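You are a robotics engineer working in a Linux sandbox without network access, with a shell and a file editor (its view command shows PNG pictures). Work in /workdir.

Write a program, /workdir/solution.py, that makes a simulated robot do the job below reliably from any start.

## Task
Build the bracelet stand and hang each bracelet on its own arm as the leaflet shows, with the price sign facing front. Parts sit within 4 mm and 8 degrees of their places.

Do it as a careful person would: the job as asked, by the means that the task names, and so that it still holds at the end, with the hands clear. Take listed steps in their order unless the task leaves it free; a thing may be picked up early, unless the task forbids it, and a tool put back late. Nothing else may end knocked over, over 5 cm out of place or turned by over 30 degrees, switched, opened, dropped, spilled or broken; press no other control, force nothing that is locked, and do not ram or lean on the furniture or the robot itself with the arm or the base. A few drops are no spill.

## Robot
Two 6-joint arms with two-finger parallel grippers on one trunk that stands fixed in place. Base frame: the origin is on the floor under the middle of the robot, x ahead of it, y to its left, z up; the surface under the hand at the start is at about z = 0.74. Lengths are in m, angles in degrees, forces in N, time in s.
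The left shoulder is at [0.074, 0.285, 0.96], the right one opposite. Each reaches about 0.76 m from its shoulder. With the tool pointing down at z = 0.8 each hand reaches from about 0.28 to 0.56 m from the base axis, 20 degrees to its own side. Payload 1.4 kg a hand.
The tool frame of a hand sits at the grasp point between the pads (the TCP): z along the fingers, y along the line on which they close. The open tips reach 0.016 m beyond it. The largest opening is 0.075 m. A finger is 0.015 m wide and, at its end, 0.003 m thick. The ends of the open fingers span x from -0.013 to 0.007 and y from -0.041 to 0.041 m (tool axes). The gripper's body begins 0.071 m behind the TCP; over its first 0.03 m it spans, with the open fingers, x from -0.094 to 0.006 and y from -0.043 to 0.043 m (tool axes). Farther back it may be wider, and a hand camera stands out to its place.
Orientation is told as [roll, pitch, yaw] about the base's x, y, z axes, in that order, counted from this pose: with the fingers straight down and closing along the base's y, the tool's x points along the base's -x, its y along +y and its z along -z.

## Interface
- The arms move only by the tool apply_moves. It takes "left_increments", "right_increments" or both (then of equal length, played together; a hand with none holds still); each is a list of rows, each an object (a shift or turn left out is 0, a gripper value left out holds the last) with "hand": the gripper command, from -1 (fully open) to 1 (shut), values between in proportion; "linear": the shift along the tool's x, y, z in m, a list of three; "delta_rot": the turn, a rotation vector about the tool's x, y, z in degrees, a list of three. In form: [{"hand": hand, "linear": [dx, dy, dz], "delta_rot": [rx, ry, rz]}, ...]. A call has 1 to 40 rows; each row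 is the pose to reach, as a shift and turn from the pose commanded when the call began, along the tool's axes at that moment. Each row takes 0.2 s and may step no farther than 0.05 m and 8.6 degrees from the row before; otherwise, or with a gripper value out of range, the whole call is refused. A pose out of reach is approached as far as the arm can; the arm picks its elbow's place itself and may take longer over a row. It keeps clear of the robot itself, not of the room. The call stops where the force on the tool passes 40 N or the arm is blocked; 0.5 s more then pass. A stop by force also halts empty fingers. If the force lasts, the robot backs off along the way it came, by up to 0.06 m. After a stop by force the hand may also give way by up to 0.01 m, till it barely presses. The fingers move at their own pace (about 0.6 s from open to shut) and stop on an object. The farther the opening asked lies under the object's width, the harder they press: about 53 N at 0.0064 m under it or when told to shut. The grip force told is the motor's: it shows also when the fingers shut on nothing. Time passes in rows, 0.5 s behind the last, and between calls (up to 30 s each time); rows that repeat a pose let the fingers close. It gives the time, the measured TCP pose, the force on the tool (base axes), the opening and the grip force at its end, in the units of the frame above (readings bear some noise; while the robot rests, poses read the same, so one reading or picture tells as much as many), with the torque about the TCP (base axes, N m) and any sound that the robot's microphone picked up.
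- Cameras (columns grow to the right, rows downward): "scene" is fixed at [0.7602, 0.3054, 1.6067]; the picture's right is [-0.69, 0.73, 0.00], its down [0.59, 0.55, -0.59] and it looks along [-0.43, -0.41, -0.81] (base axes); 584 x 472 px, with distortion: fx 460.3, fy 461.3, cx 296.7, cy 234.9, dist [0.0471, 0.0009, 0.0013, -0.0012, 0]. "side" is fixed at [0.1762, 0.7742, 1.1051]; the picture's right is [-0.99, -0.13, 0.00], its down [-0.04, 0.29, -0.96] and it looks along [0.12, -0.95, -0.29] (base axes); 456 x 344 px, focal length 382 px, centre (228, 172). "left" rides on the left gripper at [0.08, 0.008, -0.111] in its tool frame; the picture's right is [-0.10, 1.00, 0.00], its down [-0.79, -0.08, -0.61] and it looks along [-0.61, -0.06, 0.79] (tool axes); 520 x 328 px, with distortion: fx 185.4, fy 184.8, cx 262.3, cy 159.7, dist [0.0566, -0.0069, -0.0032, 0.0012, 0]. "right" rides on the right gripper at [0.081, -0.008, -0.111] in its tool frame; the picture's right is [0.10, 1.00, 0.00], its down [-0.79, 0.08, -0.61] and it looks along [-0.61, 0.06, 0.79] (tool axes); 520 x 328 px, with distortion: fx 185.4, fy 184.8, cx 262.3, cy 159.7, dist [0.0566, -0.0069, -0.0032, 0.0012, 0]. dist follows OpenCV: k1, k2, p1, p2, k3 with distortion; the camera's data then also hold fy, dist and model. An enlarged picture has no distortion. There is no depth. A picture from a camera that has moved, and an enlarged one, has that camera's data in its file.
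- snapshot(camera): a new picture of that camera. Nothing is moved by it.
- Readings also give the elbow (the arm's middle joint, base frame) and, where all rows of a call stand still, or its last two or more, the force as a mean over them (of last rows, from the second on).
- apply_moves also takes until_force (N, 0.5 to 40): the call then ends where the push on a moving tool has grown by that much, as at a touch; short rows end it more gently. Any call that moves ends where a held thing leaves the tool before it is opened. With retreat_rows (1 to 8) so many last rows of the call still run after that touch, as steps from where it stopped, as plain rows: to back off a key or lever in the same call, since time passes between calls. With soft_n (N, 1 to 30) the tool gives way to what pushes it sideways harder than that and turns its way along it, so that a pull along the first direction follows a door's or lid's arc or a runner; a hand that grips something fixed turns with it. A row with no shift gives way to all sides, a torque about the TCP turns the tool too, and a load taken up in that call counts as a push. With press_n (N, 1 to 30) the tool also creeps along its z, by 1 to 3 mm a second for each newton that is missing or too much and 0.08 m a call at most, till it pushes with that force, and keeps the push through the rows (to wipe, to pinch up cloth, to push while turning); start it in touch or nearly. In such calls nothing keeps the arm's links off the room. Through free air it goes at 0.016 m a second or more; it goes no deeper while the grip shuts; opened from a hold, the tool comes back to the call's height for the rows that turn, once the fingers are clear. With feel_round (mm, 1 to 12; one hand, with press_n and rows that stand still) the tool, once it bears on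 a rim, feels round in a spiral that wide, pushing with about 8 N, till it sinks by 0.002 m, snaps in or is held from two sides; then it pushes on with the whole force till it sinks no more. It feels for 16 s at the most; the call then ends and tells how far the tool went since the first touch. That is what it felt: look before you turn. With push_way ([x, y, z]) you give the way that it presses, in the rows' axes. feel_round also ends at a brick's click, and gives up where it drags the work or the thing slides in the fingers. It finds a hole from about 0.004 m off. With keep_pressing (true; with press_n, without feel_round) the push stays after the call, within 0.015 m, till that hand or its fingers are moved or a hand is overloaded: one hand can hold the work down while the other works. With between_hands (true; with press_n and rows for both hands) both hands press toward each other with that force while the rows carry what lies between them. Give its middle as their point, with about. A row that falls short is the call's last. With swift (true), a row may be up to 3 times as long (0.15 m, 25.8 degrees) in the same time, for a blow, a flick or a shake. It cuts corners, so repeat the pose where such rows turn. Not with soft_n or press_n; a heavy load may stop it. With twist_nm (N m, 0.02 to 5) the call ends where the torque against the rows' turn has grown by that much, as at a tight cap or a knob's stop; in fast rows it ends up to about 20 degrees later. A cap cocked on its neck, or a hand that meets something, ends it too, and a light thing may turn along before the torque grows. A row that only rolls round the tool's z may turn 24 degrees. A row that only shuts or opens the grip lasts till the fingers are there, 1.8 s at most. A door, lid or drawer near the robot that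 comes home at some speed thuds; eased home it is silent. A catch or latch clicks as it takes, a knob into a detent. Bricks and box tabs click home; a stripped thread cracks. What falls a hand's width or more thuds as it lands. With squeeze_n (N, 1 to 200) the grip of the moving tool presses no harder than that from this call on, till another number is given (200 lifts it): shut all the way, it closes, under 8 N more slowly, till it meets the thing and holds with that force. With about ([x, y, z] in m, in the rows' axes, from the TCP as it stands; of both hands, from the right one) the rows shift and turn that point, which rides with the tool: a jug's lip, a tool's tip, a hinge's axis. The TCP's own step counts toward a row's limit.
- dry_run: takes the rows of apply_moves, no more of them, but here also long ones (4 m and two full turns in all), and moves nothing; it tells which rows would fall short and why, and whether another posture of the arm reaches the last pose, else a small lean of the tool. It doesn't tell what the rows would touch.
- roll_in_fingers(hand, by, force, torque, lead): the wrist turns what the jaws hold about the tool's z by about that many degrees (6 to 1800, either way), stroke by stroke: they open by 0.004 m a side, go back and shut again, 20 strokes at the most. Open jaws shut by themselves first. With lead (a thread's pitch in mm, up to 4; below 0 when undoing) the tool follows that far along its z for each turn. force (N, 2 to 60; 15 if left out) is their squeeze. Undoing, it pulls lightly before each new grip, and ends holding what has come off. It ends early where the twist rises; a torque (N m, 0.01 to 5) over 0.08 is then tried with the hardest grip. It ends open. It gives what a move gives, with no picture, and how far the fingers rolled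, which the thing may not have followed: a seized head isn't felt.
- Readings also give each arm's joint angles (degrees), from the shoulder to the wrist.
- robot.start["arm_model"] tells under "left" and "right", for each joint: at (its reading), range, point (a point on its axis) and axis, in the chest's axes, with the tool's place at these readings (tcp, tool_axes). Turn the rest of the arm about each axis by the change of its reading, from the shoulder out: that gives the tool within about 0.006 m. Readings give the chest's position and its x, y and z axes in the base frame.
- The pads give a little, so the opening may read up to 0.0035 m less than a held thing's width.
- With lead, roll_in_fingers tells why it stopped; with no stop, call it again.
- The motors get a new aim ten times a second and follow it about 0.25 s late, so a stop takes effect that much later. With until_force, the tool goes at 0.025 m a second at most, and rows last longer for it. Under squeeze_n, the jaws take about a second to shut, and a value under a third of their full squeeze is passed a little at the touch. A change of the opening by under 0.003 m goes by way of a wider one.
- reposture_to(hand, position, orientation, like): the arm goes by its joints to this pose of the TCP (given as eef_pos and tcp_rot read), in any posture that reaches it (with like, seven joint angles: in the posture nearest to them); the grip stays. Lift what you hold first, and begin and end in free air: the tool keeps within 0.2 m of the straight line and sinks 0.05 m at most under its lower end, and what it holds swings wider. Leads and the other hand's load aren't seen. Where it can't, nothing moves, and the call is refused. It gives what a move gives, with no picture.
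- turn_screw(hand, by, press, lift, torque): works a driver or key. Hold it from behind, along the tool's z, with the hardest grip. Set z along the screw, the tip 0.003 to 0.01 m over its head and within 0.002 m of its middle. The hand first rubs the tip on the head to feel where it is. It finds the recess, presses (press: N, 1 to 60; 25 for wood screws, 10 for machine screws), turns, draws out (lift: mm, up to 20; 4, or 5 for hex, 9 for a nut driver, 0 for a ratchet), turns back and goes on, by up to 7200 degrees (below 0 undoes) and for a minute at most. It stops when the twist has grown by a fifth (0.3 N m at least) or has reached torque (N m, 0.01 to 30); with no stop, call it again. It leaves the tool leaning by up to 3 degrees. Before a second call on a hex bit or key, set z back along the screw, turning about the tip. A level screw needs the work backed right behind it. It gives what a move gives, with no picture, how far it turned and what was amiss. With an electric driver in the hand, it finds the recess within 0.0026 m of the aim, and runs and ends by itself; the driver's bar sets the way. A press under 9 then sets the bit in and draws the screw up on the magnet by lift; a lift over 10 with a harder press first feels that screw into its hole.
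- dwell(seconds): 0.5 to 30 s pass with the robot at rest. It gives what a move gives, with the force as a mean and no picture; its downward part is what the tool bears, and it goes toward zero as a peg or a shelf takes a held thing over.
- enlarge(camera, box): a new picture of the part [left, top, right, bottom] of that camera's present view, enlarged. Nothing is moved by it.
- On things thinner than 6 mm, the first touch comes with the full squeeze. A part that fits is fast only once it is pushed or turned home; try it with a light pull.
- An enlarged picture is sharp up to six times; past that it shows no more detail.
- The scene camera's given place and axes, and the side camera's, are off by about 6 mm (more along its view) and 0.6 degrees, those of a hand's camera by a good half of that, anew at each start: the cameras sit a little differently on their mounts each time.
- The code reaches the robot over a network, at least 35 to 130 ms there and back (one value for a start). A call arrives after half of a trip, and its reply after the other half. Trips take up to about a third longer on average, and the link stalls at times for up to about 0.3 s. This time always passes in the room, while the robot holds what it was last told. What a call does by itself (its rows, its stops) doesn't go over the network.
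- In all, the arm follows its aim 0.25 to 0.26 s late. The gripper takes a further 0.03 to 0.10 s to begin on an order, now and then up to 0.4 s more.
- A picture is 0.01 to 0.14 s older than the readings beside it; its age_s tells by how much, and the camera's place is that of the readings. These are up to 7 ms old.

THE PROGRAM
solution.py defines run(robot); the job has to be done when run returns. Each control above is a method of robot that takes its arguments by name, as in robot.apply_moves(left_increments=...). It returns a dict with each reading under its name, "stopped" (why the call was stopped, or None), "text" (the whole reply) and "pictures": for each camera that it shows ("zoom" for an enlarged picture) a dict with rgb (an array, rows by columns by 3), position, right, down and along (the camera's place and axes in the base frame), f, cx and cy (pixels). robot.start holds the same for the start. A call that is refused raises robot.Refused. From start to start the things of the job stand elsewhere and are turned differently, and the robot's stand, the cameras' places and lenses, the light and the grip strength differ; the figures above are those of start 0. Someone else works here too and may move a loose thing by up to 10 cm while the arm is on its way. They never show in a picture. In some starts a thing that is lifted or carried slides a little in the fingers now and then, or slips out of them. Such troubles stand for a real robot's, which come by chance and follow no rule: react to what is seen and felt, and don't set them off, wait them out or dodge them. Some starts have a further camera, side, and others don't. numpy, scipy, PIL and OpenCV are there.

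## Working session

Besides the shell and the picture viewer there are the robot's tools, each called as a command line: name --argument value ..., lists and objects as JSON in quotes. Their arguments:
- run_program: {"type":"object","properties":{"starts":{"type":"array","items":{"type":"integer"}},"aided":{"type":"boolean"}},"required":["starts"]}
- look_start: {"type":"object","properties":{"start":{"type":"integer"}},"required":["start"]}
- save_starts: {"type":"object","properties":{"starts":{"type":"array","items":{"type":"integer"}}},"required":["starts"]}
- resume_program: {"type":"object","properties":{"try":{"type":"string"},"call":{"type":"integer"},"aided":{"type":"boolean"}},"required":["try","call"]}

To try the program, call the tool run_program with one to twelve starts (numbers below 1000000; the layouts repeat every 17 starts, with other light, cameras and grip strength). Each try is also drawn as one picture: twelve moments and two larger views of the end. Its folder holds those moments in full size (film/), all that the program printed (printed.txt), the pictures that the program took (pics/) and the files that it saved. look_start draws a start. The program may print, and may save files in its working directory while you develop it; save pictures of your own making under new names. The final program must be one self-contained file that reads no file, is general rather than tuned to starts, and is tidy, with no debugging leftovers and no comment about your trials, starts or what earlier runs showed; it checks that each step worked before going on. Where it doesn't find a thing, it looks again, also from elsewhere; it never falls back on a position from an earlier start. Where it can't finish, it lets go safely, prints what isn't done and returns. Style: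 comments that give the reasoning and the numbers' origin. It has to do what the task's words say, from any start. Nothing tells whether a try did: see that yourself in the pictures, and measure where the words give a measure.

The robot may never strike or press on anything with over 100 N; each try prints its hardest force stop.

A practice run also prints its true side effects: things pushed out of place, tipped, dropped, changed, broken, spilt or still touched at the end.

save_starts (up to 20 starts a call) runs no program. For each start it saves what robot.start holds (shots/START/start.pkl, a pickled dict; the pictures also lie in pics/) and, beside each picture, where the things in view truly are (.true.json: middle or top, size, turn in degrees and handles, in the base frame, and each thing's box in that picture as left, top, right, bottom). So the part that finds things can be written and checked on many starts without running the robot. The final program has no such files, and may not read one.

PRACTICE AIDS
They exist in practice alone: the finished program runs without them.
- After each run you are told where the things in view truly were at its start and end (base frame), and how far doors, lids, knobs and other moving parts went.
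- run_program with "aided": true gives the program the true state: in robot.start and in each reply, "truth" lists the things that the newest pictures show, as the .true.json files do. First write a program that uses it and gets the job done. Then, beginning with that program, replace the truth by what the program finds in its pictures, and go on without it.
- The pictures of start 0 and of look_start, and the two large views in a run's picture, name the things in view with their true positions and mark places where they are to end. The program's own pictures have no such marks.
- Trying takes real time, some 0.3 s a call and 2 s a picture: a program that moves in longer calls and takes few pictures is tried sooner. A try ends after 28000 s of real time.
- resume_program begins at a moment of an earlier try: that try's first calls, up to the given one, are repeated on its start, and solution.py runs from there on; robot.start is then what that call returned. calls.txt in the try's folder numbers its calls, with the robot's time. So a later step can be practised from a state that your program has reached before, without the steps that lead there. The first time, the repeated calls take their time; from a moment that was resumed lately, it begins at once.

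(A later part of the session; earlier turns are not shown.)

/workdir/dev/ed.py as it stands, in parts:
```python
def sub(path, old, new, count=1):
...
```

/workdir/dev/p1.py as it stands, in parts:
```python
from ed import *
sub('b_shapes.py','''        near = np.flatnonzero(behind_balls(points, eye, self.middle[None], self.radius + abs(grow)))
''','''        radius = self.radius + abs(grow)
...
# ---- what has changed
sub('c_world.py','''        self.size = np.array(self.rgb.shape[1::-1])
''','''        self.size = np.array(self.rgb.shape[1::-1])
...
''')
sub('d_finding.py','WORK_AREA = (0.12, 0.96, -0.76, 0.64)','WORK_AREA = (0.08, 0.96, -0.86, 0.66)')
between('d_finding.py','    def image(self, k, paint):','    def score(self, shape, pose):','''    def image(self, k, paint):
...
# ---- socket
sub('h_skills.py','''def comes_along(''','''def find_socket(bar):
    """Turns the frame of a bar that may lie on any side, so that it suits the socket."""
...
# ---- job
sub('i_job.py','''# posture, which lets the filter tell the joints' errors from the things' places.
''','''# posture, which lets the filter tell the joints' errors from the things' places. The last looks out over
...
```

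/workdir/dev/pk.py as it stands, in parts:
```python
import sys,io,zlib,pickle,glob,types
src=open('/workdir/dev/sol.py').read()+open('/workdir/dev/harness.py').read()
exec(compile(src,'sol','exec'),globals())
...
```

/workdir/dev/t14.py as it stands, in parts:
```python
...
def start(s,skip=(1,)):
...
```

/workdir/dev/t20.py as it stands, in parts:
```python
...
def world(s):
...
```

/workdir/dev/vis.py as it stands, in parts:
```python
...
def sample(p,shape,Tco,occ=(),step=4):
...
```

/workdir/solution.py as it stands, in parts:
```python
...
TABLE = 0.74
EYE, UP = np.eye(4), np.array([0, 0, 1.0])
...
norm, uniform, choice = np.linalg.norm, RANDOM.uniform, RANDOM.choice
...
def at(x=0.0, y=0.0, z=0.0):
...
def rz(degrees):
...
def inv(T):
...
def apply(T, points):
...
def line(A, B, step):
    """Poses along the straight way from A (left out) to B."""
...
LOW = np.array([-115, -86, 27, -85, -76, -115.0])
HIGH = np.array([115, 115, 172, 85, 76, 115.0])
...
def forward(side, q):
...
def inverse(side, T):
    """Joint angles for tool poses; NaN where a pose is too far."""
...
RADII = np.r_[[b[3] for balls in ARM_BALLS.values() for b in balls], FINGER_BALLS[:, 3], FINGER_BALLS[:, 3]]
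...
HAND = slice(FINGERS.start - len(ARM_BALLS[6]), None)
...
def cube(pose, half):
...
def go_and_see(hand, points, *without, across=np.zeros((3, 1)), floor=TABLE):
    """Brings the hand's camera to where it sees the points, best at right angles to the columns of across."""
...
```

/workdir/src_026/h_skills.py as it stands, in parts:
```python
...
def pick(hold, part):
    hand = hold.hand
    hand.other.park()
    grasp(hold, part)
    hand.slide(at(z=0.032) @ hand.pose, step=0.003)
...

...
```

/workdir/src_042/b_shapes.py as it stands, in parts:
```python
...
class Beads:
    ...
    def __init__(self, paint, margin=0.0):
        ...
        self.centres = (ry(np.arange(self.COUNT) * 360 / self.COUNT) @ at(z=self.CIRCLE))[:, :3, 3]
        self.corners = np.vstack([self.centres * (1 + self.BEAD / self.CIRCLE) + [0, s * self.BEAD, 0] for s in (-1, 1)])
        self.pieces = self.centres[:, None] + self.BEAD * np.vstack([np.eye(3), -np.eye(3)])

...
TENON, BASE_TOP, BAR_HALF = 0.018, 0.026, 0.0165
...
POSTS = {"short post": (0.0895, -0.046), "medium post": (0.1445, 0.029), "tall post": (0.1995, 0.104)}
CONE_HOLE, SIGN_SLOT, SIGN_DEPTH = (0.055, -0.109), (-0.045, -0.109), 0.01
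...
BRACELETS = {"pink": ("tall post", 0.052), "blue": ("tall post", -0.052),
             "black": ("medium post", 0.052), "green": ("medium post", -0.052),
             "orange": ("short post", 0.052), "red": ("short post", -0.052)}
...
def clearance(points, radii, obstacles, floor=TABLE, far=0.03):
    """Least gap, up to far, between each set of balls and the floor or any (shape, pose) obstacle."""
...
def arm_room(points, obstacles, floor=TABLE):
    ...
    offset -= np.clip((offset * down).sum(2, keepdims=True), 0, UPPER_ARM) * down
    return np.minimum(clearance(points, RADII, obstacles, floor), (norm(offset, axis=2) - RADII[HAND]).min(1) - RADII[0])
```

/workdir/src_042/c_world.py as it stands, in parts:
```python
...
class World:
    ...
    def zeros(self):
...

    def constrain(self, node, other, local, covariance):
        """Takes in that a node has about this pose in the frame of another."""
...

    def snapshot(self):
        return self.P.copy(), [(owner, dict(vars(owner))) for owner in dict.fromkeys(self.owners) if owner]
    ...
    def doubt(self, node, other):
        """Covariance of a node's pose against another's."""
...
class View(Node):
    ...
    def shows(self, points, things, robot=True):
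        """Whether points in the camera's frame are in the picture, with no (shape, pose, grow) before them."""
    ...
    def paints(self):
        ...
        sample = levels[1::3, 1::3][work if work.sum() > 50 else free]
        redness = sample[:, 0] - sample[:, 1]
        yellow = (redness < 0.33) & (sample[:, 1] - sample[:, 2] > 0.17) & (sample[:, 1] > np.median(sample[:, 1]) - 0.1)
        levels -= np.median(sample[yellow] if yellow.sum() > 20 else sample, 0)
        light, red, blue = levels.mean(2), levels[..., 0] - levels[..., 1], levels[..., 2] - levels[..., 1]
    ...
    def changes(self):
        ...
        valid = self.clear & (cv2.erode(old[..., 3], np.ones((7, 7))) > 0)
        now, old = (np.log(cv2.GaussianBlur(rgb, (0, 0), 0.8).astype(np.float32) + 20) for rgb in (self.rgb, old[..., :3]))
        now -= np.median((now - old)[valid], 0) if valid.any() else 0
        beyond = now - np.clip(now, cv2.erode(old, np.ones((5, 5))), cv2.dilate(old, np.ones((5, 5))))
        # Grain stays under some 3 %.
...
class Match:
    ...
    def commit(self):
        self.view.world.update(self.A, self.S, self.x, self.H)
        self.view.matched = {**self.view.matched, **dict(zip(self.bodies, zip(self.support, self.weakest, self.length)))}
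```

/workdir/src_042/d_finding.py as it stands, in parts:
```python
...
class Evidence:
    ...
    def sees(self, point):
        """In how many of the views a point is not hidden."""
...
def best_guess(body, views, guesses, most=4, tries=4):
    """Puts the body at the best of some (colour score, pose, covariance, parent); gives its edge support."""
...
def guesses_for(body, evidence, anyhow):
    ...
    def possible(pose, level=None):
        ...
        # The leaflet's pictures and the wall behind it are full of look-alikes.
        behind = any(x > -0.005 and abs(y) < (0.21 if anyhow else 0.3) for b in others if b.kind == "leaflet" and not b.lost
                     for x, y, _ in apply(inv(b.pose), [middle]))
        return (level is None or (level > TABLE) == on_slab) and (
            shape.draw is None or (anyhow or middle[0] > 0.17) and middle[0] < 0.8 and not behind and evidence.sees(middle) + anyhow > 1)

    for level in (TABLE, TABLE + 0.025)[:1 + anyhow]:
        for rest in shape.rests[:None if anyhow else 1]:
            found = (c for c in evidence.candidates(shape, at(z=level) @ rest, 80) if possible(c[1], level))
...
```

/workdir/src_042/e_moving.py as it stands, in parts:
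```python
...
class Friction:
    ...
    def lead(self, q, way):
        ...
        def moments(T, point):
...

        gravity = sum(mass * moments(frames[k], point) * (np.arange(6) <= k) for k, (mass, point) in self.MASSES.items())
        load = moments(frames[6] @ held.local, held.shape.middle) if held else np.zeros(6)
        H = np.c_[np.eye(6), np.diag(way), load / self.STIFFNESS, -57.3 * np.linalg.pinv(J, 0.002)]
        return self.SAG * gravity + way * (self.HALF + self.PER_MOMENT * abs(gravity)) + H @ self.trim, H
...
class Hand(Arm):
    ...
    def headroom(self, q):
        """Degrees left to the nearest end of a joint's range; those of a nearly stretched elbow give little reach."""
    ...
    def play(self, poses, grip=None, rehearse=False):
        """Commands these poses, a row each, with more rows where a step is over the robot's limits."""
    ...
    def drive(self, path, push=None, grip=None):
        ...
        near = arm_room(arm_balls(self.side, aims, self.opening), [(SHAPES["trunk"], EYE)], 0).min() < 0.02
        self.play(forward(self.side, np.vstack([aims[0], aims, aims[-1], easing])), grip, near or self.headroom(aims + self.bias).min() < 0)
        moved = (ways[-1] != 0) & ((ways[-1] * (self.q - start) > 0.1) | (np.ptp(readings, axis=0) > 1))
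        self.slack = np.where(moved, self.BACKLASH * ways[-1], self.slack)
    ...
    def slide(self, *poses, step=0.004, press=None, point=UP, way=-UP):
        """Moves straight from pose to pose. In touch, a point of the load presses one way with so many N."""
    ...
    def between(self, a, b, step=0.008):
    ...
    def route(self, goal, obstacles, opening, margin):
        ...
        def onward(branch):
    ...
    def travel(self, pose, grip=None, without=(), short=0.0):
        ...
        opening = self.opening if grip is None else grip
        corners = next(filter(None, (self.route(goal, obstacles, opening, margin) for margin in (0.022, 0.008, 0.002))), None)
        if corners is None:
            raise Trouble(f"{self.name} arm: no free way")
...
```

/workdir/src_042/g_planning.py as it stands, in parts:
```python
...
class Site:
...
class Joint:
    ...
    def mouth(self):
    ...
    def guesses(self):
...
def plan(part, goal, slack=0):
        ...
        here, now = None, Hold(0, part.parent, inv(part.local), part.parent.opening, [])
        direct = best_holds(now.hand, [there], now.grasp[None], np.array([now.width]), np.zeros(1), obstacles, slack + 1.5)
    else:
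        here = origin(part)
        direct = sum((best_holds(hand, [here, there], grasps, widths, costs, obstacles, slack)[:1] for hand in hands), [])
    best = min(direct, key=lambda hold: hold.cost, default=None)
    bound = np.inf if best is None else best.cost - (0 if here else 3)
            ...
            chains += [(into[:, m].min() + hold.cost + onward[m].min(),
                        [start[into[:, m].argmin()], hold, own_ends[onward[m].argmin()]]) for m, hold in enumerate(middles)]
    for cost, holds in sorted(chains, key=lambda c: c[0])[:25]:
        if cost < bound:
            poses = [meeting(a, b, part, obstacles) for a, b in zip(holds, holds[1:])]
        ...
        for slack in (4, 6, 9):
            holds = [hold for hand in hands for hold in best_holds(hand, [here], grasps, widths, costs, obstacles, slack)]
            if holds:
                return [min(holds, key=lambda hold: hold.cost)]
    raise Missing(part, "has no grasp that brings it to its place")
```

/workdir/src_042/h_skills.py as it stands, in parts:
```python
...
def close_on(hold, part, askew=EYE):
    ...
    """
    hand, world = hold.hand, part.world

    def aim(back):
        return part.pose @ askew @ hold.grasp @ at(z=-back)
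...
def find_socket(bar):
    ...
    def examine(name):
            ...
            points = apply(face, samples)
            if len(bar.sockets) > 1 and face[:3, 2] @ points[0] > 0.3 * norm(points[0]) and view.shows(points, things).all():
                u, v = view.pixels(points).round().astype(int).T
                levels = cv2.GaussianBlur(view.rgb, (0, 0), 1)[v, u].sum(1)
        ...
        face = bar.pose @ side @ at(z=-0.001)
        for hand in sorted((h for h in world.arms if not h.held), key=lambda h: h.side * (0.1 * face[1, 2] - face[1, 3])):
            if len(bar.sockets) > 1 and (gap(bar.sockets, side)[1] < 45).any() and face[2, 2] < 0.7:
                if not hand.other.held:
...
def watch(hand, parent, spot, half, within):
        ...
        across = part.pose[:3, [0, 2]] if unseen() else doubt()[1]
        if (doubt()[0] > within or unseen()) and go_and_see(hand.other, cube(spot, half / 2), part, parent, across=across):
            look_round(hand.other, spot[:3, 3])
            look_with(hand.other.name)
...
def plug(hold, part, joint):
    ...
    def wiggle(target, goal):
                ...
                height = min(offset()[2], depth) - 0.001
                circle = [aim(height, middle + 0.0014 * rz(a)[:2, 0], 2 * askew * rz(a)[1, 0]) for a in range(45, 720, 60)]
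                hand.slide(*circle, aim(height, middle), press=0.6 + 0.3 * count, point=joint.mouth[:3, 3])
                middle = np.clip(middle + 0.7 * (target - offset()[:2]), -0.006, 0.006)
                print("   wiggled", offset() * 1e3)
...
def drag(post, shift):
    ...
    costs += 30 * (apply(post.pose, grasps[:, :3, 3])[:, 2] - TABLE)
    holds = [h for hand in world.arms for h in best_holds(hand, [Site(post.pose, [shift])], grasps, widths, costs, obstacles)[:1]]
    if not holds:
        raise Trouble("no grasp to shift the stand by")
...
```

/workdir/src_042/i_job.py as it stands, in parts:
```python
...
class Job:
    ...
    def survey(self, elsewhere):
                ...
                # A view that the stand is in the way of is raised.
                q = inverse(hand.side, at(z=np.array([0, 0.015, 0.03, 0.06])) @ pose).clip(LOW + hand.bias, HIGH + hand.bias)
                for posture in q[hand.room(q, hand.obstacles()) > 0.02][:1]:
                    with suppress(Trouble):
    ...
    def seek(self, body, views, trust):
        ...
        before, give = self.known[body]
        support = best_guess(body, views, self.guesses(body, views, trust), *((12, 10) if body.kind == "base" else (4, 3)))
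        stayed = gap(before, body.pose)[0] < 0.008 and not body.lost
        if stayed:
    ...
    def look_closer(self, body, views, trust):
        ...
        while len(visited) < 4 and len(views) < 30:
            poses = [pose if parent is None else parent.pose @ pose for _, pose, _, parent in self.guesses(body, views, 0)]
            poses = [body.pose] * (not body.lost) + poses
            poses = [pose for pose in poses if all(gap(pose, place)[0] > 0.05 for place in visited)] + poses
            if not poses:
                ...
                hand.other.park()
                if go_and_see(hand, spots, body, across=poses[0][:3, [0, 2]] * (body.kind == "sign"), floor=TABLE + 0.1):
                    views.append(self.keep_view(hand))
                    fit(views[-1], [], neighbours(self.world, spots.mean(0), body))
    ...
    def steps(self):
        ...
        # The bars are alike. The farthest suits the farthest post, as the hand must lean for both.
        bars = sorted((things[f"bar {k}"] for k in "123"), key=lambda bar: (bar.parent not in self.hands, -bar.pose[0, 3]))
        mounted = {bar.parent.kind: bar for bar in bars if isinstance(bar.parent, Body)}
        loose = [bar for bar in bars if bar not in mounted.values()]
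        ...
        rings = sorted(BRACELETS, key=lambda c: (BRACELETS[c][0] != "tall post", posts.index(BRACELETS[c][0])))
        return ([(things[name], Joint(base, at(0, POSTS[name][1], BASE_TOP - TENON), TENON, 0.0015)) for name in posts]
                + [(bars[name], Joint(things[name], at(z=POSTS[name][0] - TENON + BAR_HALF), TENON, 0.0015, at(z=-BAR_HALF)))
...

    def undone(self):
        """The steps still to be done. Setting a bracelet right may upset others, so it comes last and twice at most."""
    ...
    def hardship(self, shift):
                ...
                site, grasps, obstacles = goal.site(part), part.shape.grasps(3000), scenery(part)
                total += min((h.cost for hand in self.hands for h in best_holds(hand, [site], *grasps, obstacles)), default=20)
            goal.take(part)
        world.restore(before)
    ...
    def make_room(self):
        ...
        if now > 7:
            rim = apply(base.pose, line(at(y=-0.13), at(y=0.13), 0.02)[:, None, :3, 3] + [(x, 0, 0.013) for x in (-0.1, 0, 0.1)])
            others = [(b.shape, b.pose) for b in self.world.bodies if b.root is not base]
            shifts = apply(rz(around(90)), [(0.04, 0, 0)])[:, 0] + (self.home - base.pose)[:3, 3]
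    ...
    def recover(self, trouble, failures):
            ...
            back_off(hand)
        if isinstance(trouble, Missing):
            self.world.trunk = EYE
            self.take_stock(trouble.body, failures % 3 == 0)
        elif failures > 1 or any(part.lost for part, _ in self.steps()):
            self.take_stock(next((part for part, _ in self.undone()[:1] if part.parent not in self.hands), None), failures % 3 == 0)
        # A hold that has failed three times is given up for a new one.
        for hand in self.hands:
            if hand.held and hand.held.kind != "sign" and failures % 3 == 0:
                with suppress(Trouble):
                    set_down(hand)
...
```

```bash
cd /workdir; cat dev/ed.py; grep -n constrain dev/harness.py dev/exp3.py dev/exp13.py dev/fake.py; cat > /tmp/tidy.py <<'EOF'
import sys; sys.path.insert(0,'/workdir/dev')
from ed import *
between('c_world.py','    def constrain(self','    def snapshot(self','')
sub('h_skills.py','''    hand, world = hold.hand, part.world

    def aim(back):''','''    hand = hold.hand

    def aim(back):''')
sub('b_shapes.py','''        self.corners = np.vstack([self.centres * (1 + self.BEAD / self.CIRCLE) + [0, s * self.BEAD, 0] for s in (-1, 1)])
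''','''        outside = self.centres * (1 + self.BEAD / self.CIRCLE)
        self.corners = np.vstack([outside + [0, s * self.BEAD, 0] for s in (-1, 1)])
''')
sub('b_shapes.py','''    return np.minimum(clearance(points, RADII, obstacles, floor), (norm(offset, axis=2) - RADII[HAND]).min(1) - RADII[0])
''','''    from_itself = (norm(offset, axis=2) - RADII[HAND]).min(1) - RADII[0]
    return np.minimum(clearance(points, RADII, obstacles, floor), from_itself)
''')
sub('c_world.py','''        redness = sample[:, 0] - sample[:, 1]
        yellow = (redness < 0.33) & (sample[:, 1] - sample[:, 2] > 0.17) & (sample[:, 1] > np.median(sample[:, 1]) - 0.1)
''','''        r, g, b = sample.T
        yellow = (r - g < 0.33) & (g - b > 0.17) & (g > np.median(g) - 0.1)
''')
sub('c_world.py','''        now, old = (np.log(cv2.GaussianBlur(rgb, (0, 0), 0.8).astype(np.float32) + 20) for rgb in (self.rgb, old[..., :3]))
''','''        now, old = (np.log(cv2.GaussianBlur(rgb, (0, 0), 0.8).astype(np.float32) + 20)
                    for rgb in (self.rgb, old[..., :3]))
''')
sub('c_world.py','''        self.view.matched = {**self.view.matched, **dict(zip(self.bodies, zip(self.support, self.weakest, self.length)))}
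''','''        ratings = zip(self.support, self.weakest, self.length)
        self.view.matched = {**self.view.matched, **dict(zip(self.bodies, ratings))}
''')
sub('d_finding.py','''        behind = any(x > -0.005 and abs(y) < (0.21 if anyhow else 0.3) for b in others if b.kind == "leaflet" and not b.lost
                     for x, y, _ in apply(inv(b.pose), [middle]))
        return (level is None or (level > TABLE) == on_slab) and (
            shape.draw is None or (anyhow or middle[0] > 0.17) and middle[0] < 0.8 and not behind and evidence.sees(middle) + anyhow > 1)
''','''        behind = any(x > -0.005 and abs(y) < (0.21 if anyhow else 0.3)
                     for b in others if b.kind == "leaflet" and not b.lost
                     for x, y, _ in apply(inv(b.pose), [middle]))
        in_reach = (anyhow or middle[0] > 0.17) and middle[0] < 0.8
        return (level is None or (level > TABLE) == on_slab) and (
            shape.draw is None or in_reach and not behind and evidence.sees(middle) + anyhow > 1)
''')
sub('e_moving.py','''        gravity = sum(mass * moments(frames[k], point) * (np.arange(6) <= k) for k, (mass, point) in self.MASSES.items())
''','''        gravity = sum(mass * moments(frames[k], point) * (np.arange(6) <= k)
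                      for k, (mass, point) in self.MASSES.items())
''')
sub('e_moving.py','''        self.play(forward(self.side, np.vstack([aims[0], aims, aims[-1], easing])), grip, near or self.headroom(aims + self.bias).min() < 0)
''','''        rehearse = near or self.headroom(aims + self.bias).min() < 0
        self.play(forward(self.side, np.vstack([aims[0], aims, aims[-1], easing])), grip, rehearse)
''')
sub('e_moving.py','''        corners = next(filter(None, (self.route(goal, obstacles, opening, margin) for margin in (0.022, 0.008, 0.002))), None)
''','''        routes = (self.route(goal, obstacles, opening, margin) for margin in (0.022, 0.008, 0.002))
        corners = next(filter(None, routes), None)
''')
sub('g_planning.py','''        direct = best_holds(now.hand, [there], now.grasp[None], np.array([now.width]), np.zeros(1), obstacles, slack + 1.5)
''','''        direct = best_holds(now.hand, [there], now.grasp[None], np.array([now.width]), np.zeros(1), obstacles,
                            slack + 1.5)
''')
sub('g_planning.py','''        direct = sum((best_holds(hand, [here, there], grasps, widths, costs, obstacles, slack)[:1] for hand in hands), [])
''','''        direct = [hold for hand in hands
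                  for hold in best_holds(hand, [here, there], grasps, widths, costs, obstacles, slack)[:1]]
''')
sub('g_planning.py','''                        [start[into[:, m].argmin()], hold, own_ends[onward[m].argmin()]]) for m, hold in enumerate(middles)]
''','''                        [start[into[:, m].argmin()], hold, own_ends[onward[m].argmin()]])
                       for m, hold in enumerate(middles)]
''')
sub('g_planning.py','''            holds = [hold for hand in hands for hold in best_holds(hand, [here], grasps, widths, costs, obstacles, slack)]
''','''            holds = [hold for hand in hands
                     for hold in best_holds(hand, [here], grasps, widths, costs, obstacles, slack)]
''')
sub('h_skills.py','''            if len(bar.sockets) > 1 and face[:3, 2] @ points[0] > 0.3 * norm(points[0]) and view.shows(points, things).all():
''','''            facing = face[:3, 2] @ points[0] > 0.3 * norm(points[0])
            if len(bar.sockets) > 1 and facing and view.shows(points, things).all():
''')
sub('h_skills.py','''        for hand in sorted((h for h in world.arms if not h.held), key=lambda h: h.side * (0.1 * face[1, 2] - face[1, 3])):
''','''        free = [hand for hand in world.arms if not hand.held]
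        for hand in sorted(free, key=lambda h: h.side * (0.1 * face[1, 2] - face[1, 3])):
''')
sub('h_skills.py','''        if (doubt()[0] > within or unseen()) and go_and_see(hand.other, cube(spot, half / 2), part, parent, across=across):
''','''        wanted = doubt()[0] > within or unseen()
        if wanted and go_and_see(hand.other, cube(spot, half / 2), part, parent, across=across):
''')
sub('h_skills.py','''                circle = [aim(height, middle + 0.0014 * rz(a)[:2, 0], 2 * askew * rz(a)[1, 0]) for a in range(45, 720, 60)]
                hand.slide(*circle, aim(height, middle), press=0.6 + 0.3 * count, point=joint.mouth[:3, 3])
''','''                rounds = [aim(height, middle + 0.0014 * rz(a)[:2, 0], 2 * askew * rz(a)[1, 0])
                          for a in range(45, 720, 60)]
                hand.slide(*rounds, aim(height, middle), press=0.6 + 0.3 * count, point=joint.mouth[:3, 3])
''')
sub('h_skills.py','''    holds = [h for hand in world.arms for h in best_holds(hand, [Site(post.pose, [shift])], grasps, widths, costs, obstacles)[:1]]
''','''    site = Site(post.pose, [shift])
    holds = [hold for hand in world.arms for hold in best_holds(hand, [site], grasps, widths, costs, obstacles)[:1]]
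''')
sub('i_job.py','''                q = inverse(hand.side, at(z=np.array([0, 0.015, 0.03, 0.06])) @ pose).clip(LOW + hand.bias, HIGH + hand.bias)
''','''                raised = at(z=np.array([0, 0.015, 0.03, 0.06])) @ pose
                q = inverse(hand.side, raised).clip(LOW + hand.bias, HIGH + hand.bias)
''')
sub('i_job.py','''        support = best_guess(body, views, self.guesses(body, views, trust), *((12, 10) if body.kind == "base" else (4, 3)))
''','''        # All else is placed by the base, so it is fitted in more views and from more guesses.
        most, tries = (12, 10) if body.kind == "base" else (4, 3)
        support = best_guess(body, views, self.guesses(body, views, trust), most, tries)
''')
sub('i_job.py','''            poses = [pose if parent is None else parent.pose @ pose for _, pose, _, parent in self.guesses(body, views, 0)]
''','''            poses = [pose if parent is None else parent.pose @ pose
                     for _, pose, _, parent in self.guesses(body, views, 0)]
''')
sub('i_job.py','''                if go_and_see(hand, spots, body, across=poses[0][:3, [0, 2]] * (body.kind == "sign"), floor=TABLE + 0.1):
''','''                across = poses[0][:3, [0, 2]] * (body.kind == "sign")
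                if go_and_see(hand, spots, body, across=across, floor=TABLE + 0.1):
''')
between('i_job.py','''        bars = sorted((things[f"bar {k}"] for k in "123")''','''        mounted = ''','''        bars = sorted((things[f"bar {k}"] for k in "123"), key=lambda b: (b.parent not in self.hands, -b.pose[0, 3]))
''')
between('i_job.py','''        return ([(things[name], Joint(base, at(0, POSTS''','''    def undone(self)''','''        steps = [(things[name], Joint(base, at(0, POSTS[name][1], BASE_TOP - TENON), TENON, 0.0015)) for name in posts]
        for name in posts:
            seat = at(z=POSTS[name][0] - TENON + BAR_HALF)
            steps.append((bars[name], Joint(things[name], seat, TENON, 0.0015, at(z=-BAR_HALF))))
        steps.append((things["cone"], Joint(base, at(*CONE_HOLE, BASE_TOP - 0.012), 0.012, 0.001)))
        steps.append((things["sign"], Joint(base, at(*SIGN_SLOT, BASE_TOP - SIGN_DEPTH), SIGN_DEPTH, 0.0005)))
        for colour in rings:
            post, x = BRACELETS[colour]
            # A bracelet swings when it is let go, so only a later look can tell that it hangs askew.
            steps.append((things[colour], Peg(bars[post], x, things[colour] in self.inspected)))
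        return steps

''')
sub('i_job.py','''                total += min((h.cost for hand in self.hands for h in best_holds(hand, [site], *grasps, obstacles)), default=20)
''','''                holds = [hold for hand in self.hands for hold in best_holds(hand, [site], *grasps, obstacles)]
                total += min((hold.cost for hold in holds), default=20)
''')
sub('i_job.py','''            rim = apply(base.pose, line(at(y=-0.13), at(y=0.13), 0.02)[:, None, :3, 3] + [(x, 0, 0.013) for x in (-0.1, 0, 0.1)])
''','''            spine = line(at(y=-0.13), at(y=0.13), 0.02)[:, None, :3, 3]
            rim = apply(base.pose, spine + [(x, 0, 0.013) for x in (-0.1, 0, 0.1)])
''')
sub('i_job.py','''        if isinstance(trouble, Missing):
            self.world.trunk = EYE
            self.take_stock(trouble.body, failures % 3 == 0)
        elif failures > 1 or any(part.lost for part, _ in self.steps()):
            self.take_stock(next((part for part, _ in self.undone()[:1] if part.parent not in self.hands), None), failures % 3 == 0)
        # A hold that has failed three times is given up for a new one.
        for hand in self.hands:
            if hand.held and hand.held.kind != "sign" and failures % 3 == 0:
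''','''        # After every third failure in a row the table is seen from other places and a hold is given up for a new one.
        afresh = failures % 3 == 0
        if isinstance(trouble, Missing):
            self.world.trunk = EYE
            self.take_stock(trouble.body, afresh)
        elif failures > 1 or any(part.lost for part, _ in self.steps()):
            suspect = next((part for part, _ in self.undone()[:1] if part.parent not in self.hands), None)
            self.take_stock(suspect, afresh)
        for hand in self.hands:
            if hand.held and hand.held.kind != "sign" and afresh:
''')
EOF
python /tmp/tidy.py; python dev/plain.py; awk 'length>120{print NR": "length": "$0}' solution.py; diff -r src src_042 | grep -c '^[<>]'; sed -n '/def paints/,/return {paint/p' src/c_world.py
```

```text
def sub(path, old, new, count=1):
    path='/workdir/src/'+path; s=open(path).read(); assert old in s, (path, old); open(path,'w').write(s.replace(old,new,count))
def between(path, a, b, new):
    path='/workdir/src/'+path; s=open(path).read(); i=s.index(a); j=s.index(b,i) if b else len(s); open(path,'w').write(s[:i]+new+s[j:])
once only: ['run']
2771 lines; 0 over 120; longest 120
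118
    def paints(self):
        """For each paint, how likely each pixel shows it (0 to 255)."""
        levels = np.log(cv2.GaussianBlur(self.rgb, (0, 0), 0.6).astype(np.float32) + 8)
        free = self.clear[1::3, 1::3]
        ground = apply(self.pose, self.ground[:free.shape[0], :free.shape[1]])
        # Most of the work area is bare table, whose colour tells the exposure and the cast.
        work = free & (abs(ground[..., 0] - 0.5) < 0.19) & (abs(ground[..., 1] + 0.05) < 0.6)
        sample = levels[1::3, 1::3][work if work.sum() > 50 else free]
        r, g, b = sample.T
        yellow = (r - g < 0.33) & (g - b > 0.17) & (g > np.median(g) - 0.1)
        levels -= np.median(sample[yellow] if yellow.sum() > 20 else sample, 0)
        light, red, blue = levels.mean(2), levels[..., 0] - levels[..., 1], levels[..., 2] - levels[..., 1]
        odds = {}
        for paint, l, r, b, r_slope, b_slope, *sigmas in PAINTS:
            sl, sr, sb = (1.25 * x + 0.006 for x in sigmas)
            d = light - l
            far = (d / sl) ** 2 + ((red - r - r_slope * d) / sr) ** 2 + ((blue - b - b_slope * d) / sb) ** 2
            odds[paint] = odds.get(paint, 0) + (1 + far / 5) ** -4 / (sl * sr * sb)
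        total = sum(odds.values()) + 0.3
        return {paint: (255 * p / total).astype(np.uint8) for paint, p in odds.items()}
```

```bash
cd /workdir; cat > /tmp/t2.py <<'EOF'
import sys; sys.path.insert(0,'/workdir/dev')
from ed import *
sub('c_world.py','''        r, g, b = sample.T
        yellow = (r - g < 0.33) & (g - b > 0.17) & (g > np.median(g) - 0.1)
''','''        reds, greens, blues = sample.T
        yellow = (reds - greens < 0.33) & (greens - blues > 0.17) & (greens > np.median(greens) - 0.1)
''')
EOF
python /tmp/t2.py; python dev/plain.py; python dev/build.py; export OMP_NUM_THREADS=1 OPENBLAS_NUM_THREADS=1; cd dev; (timeout 500 python fake.py 0 > /tmp/f0.txt 2>&1 &) ; timeout 500 python fake.py 3; sleep 5; cat /tmp/f0.txt; cp -r /workdir/src /workdir/src_043
```

```text
once only: ['run']
2771 lines; 0 over 120; longest 120
3  | undone 0 calls 210 dry 11 t 751 cpu 31
```

```bash
sleep 20; cat /tmp/f0.txt; cd /workdir; head -c 600 solution.py; grep -c harness solution.py; df -h /workdir | tail -1; du -sh runs
```

```text
0 drag[0.04 0.   0.  ] | undone 0 calls 221 dry 29 t 819 cpu 47
"""Builds the bracelet stand and hangs the bracelets as its leaflet shows.

The arms know their own place only to some millimetres and degrees, and the joints of the stand leave
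0.3 mm of play a side, so everything is done by sight:
  * One Kalman filter holds the poses of all things, the arms' joint errors and the cameras' mounts.
    Every picture corrects it by matching the edges of the things' known shapes.
  * A planner samples grasps that suit both the picking and the placing, and passes a part from hand
    to hand where no single grasp does.
  * The motion layer takes the joints' frict0
/dev/vda        252G   23G   59G  28% /
21G	runs
```

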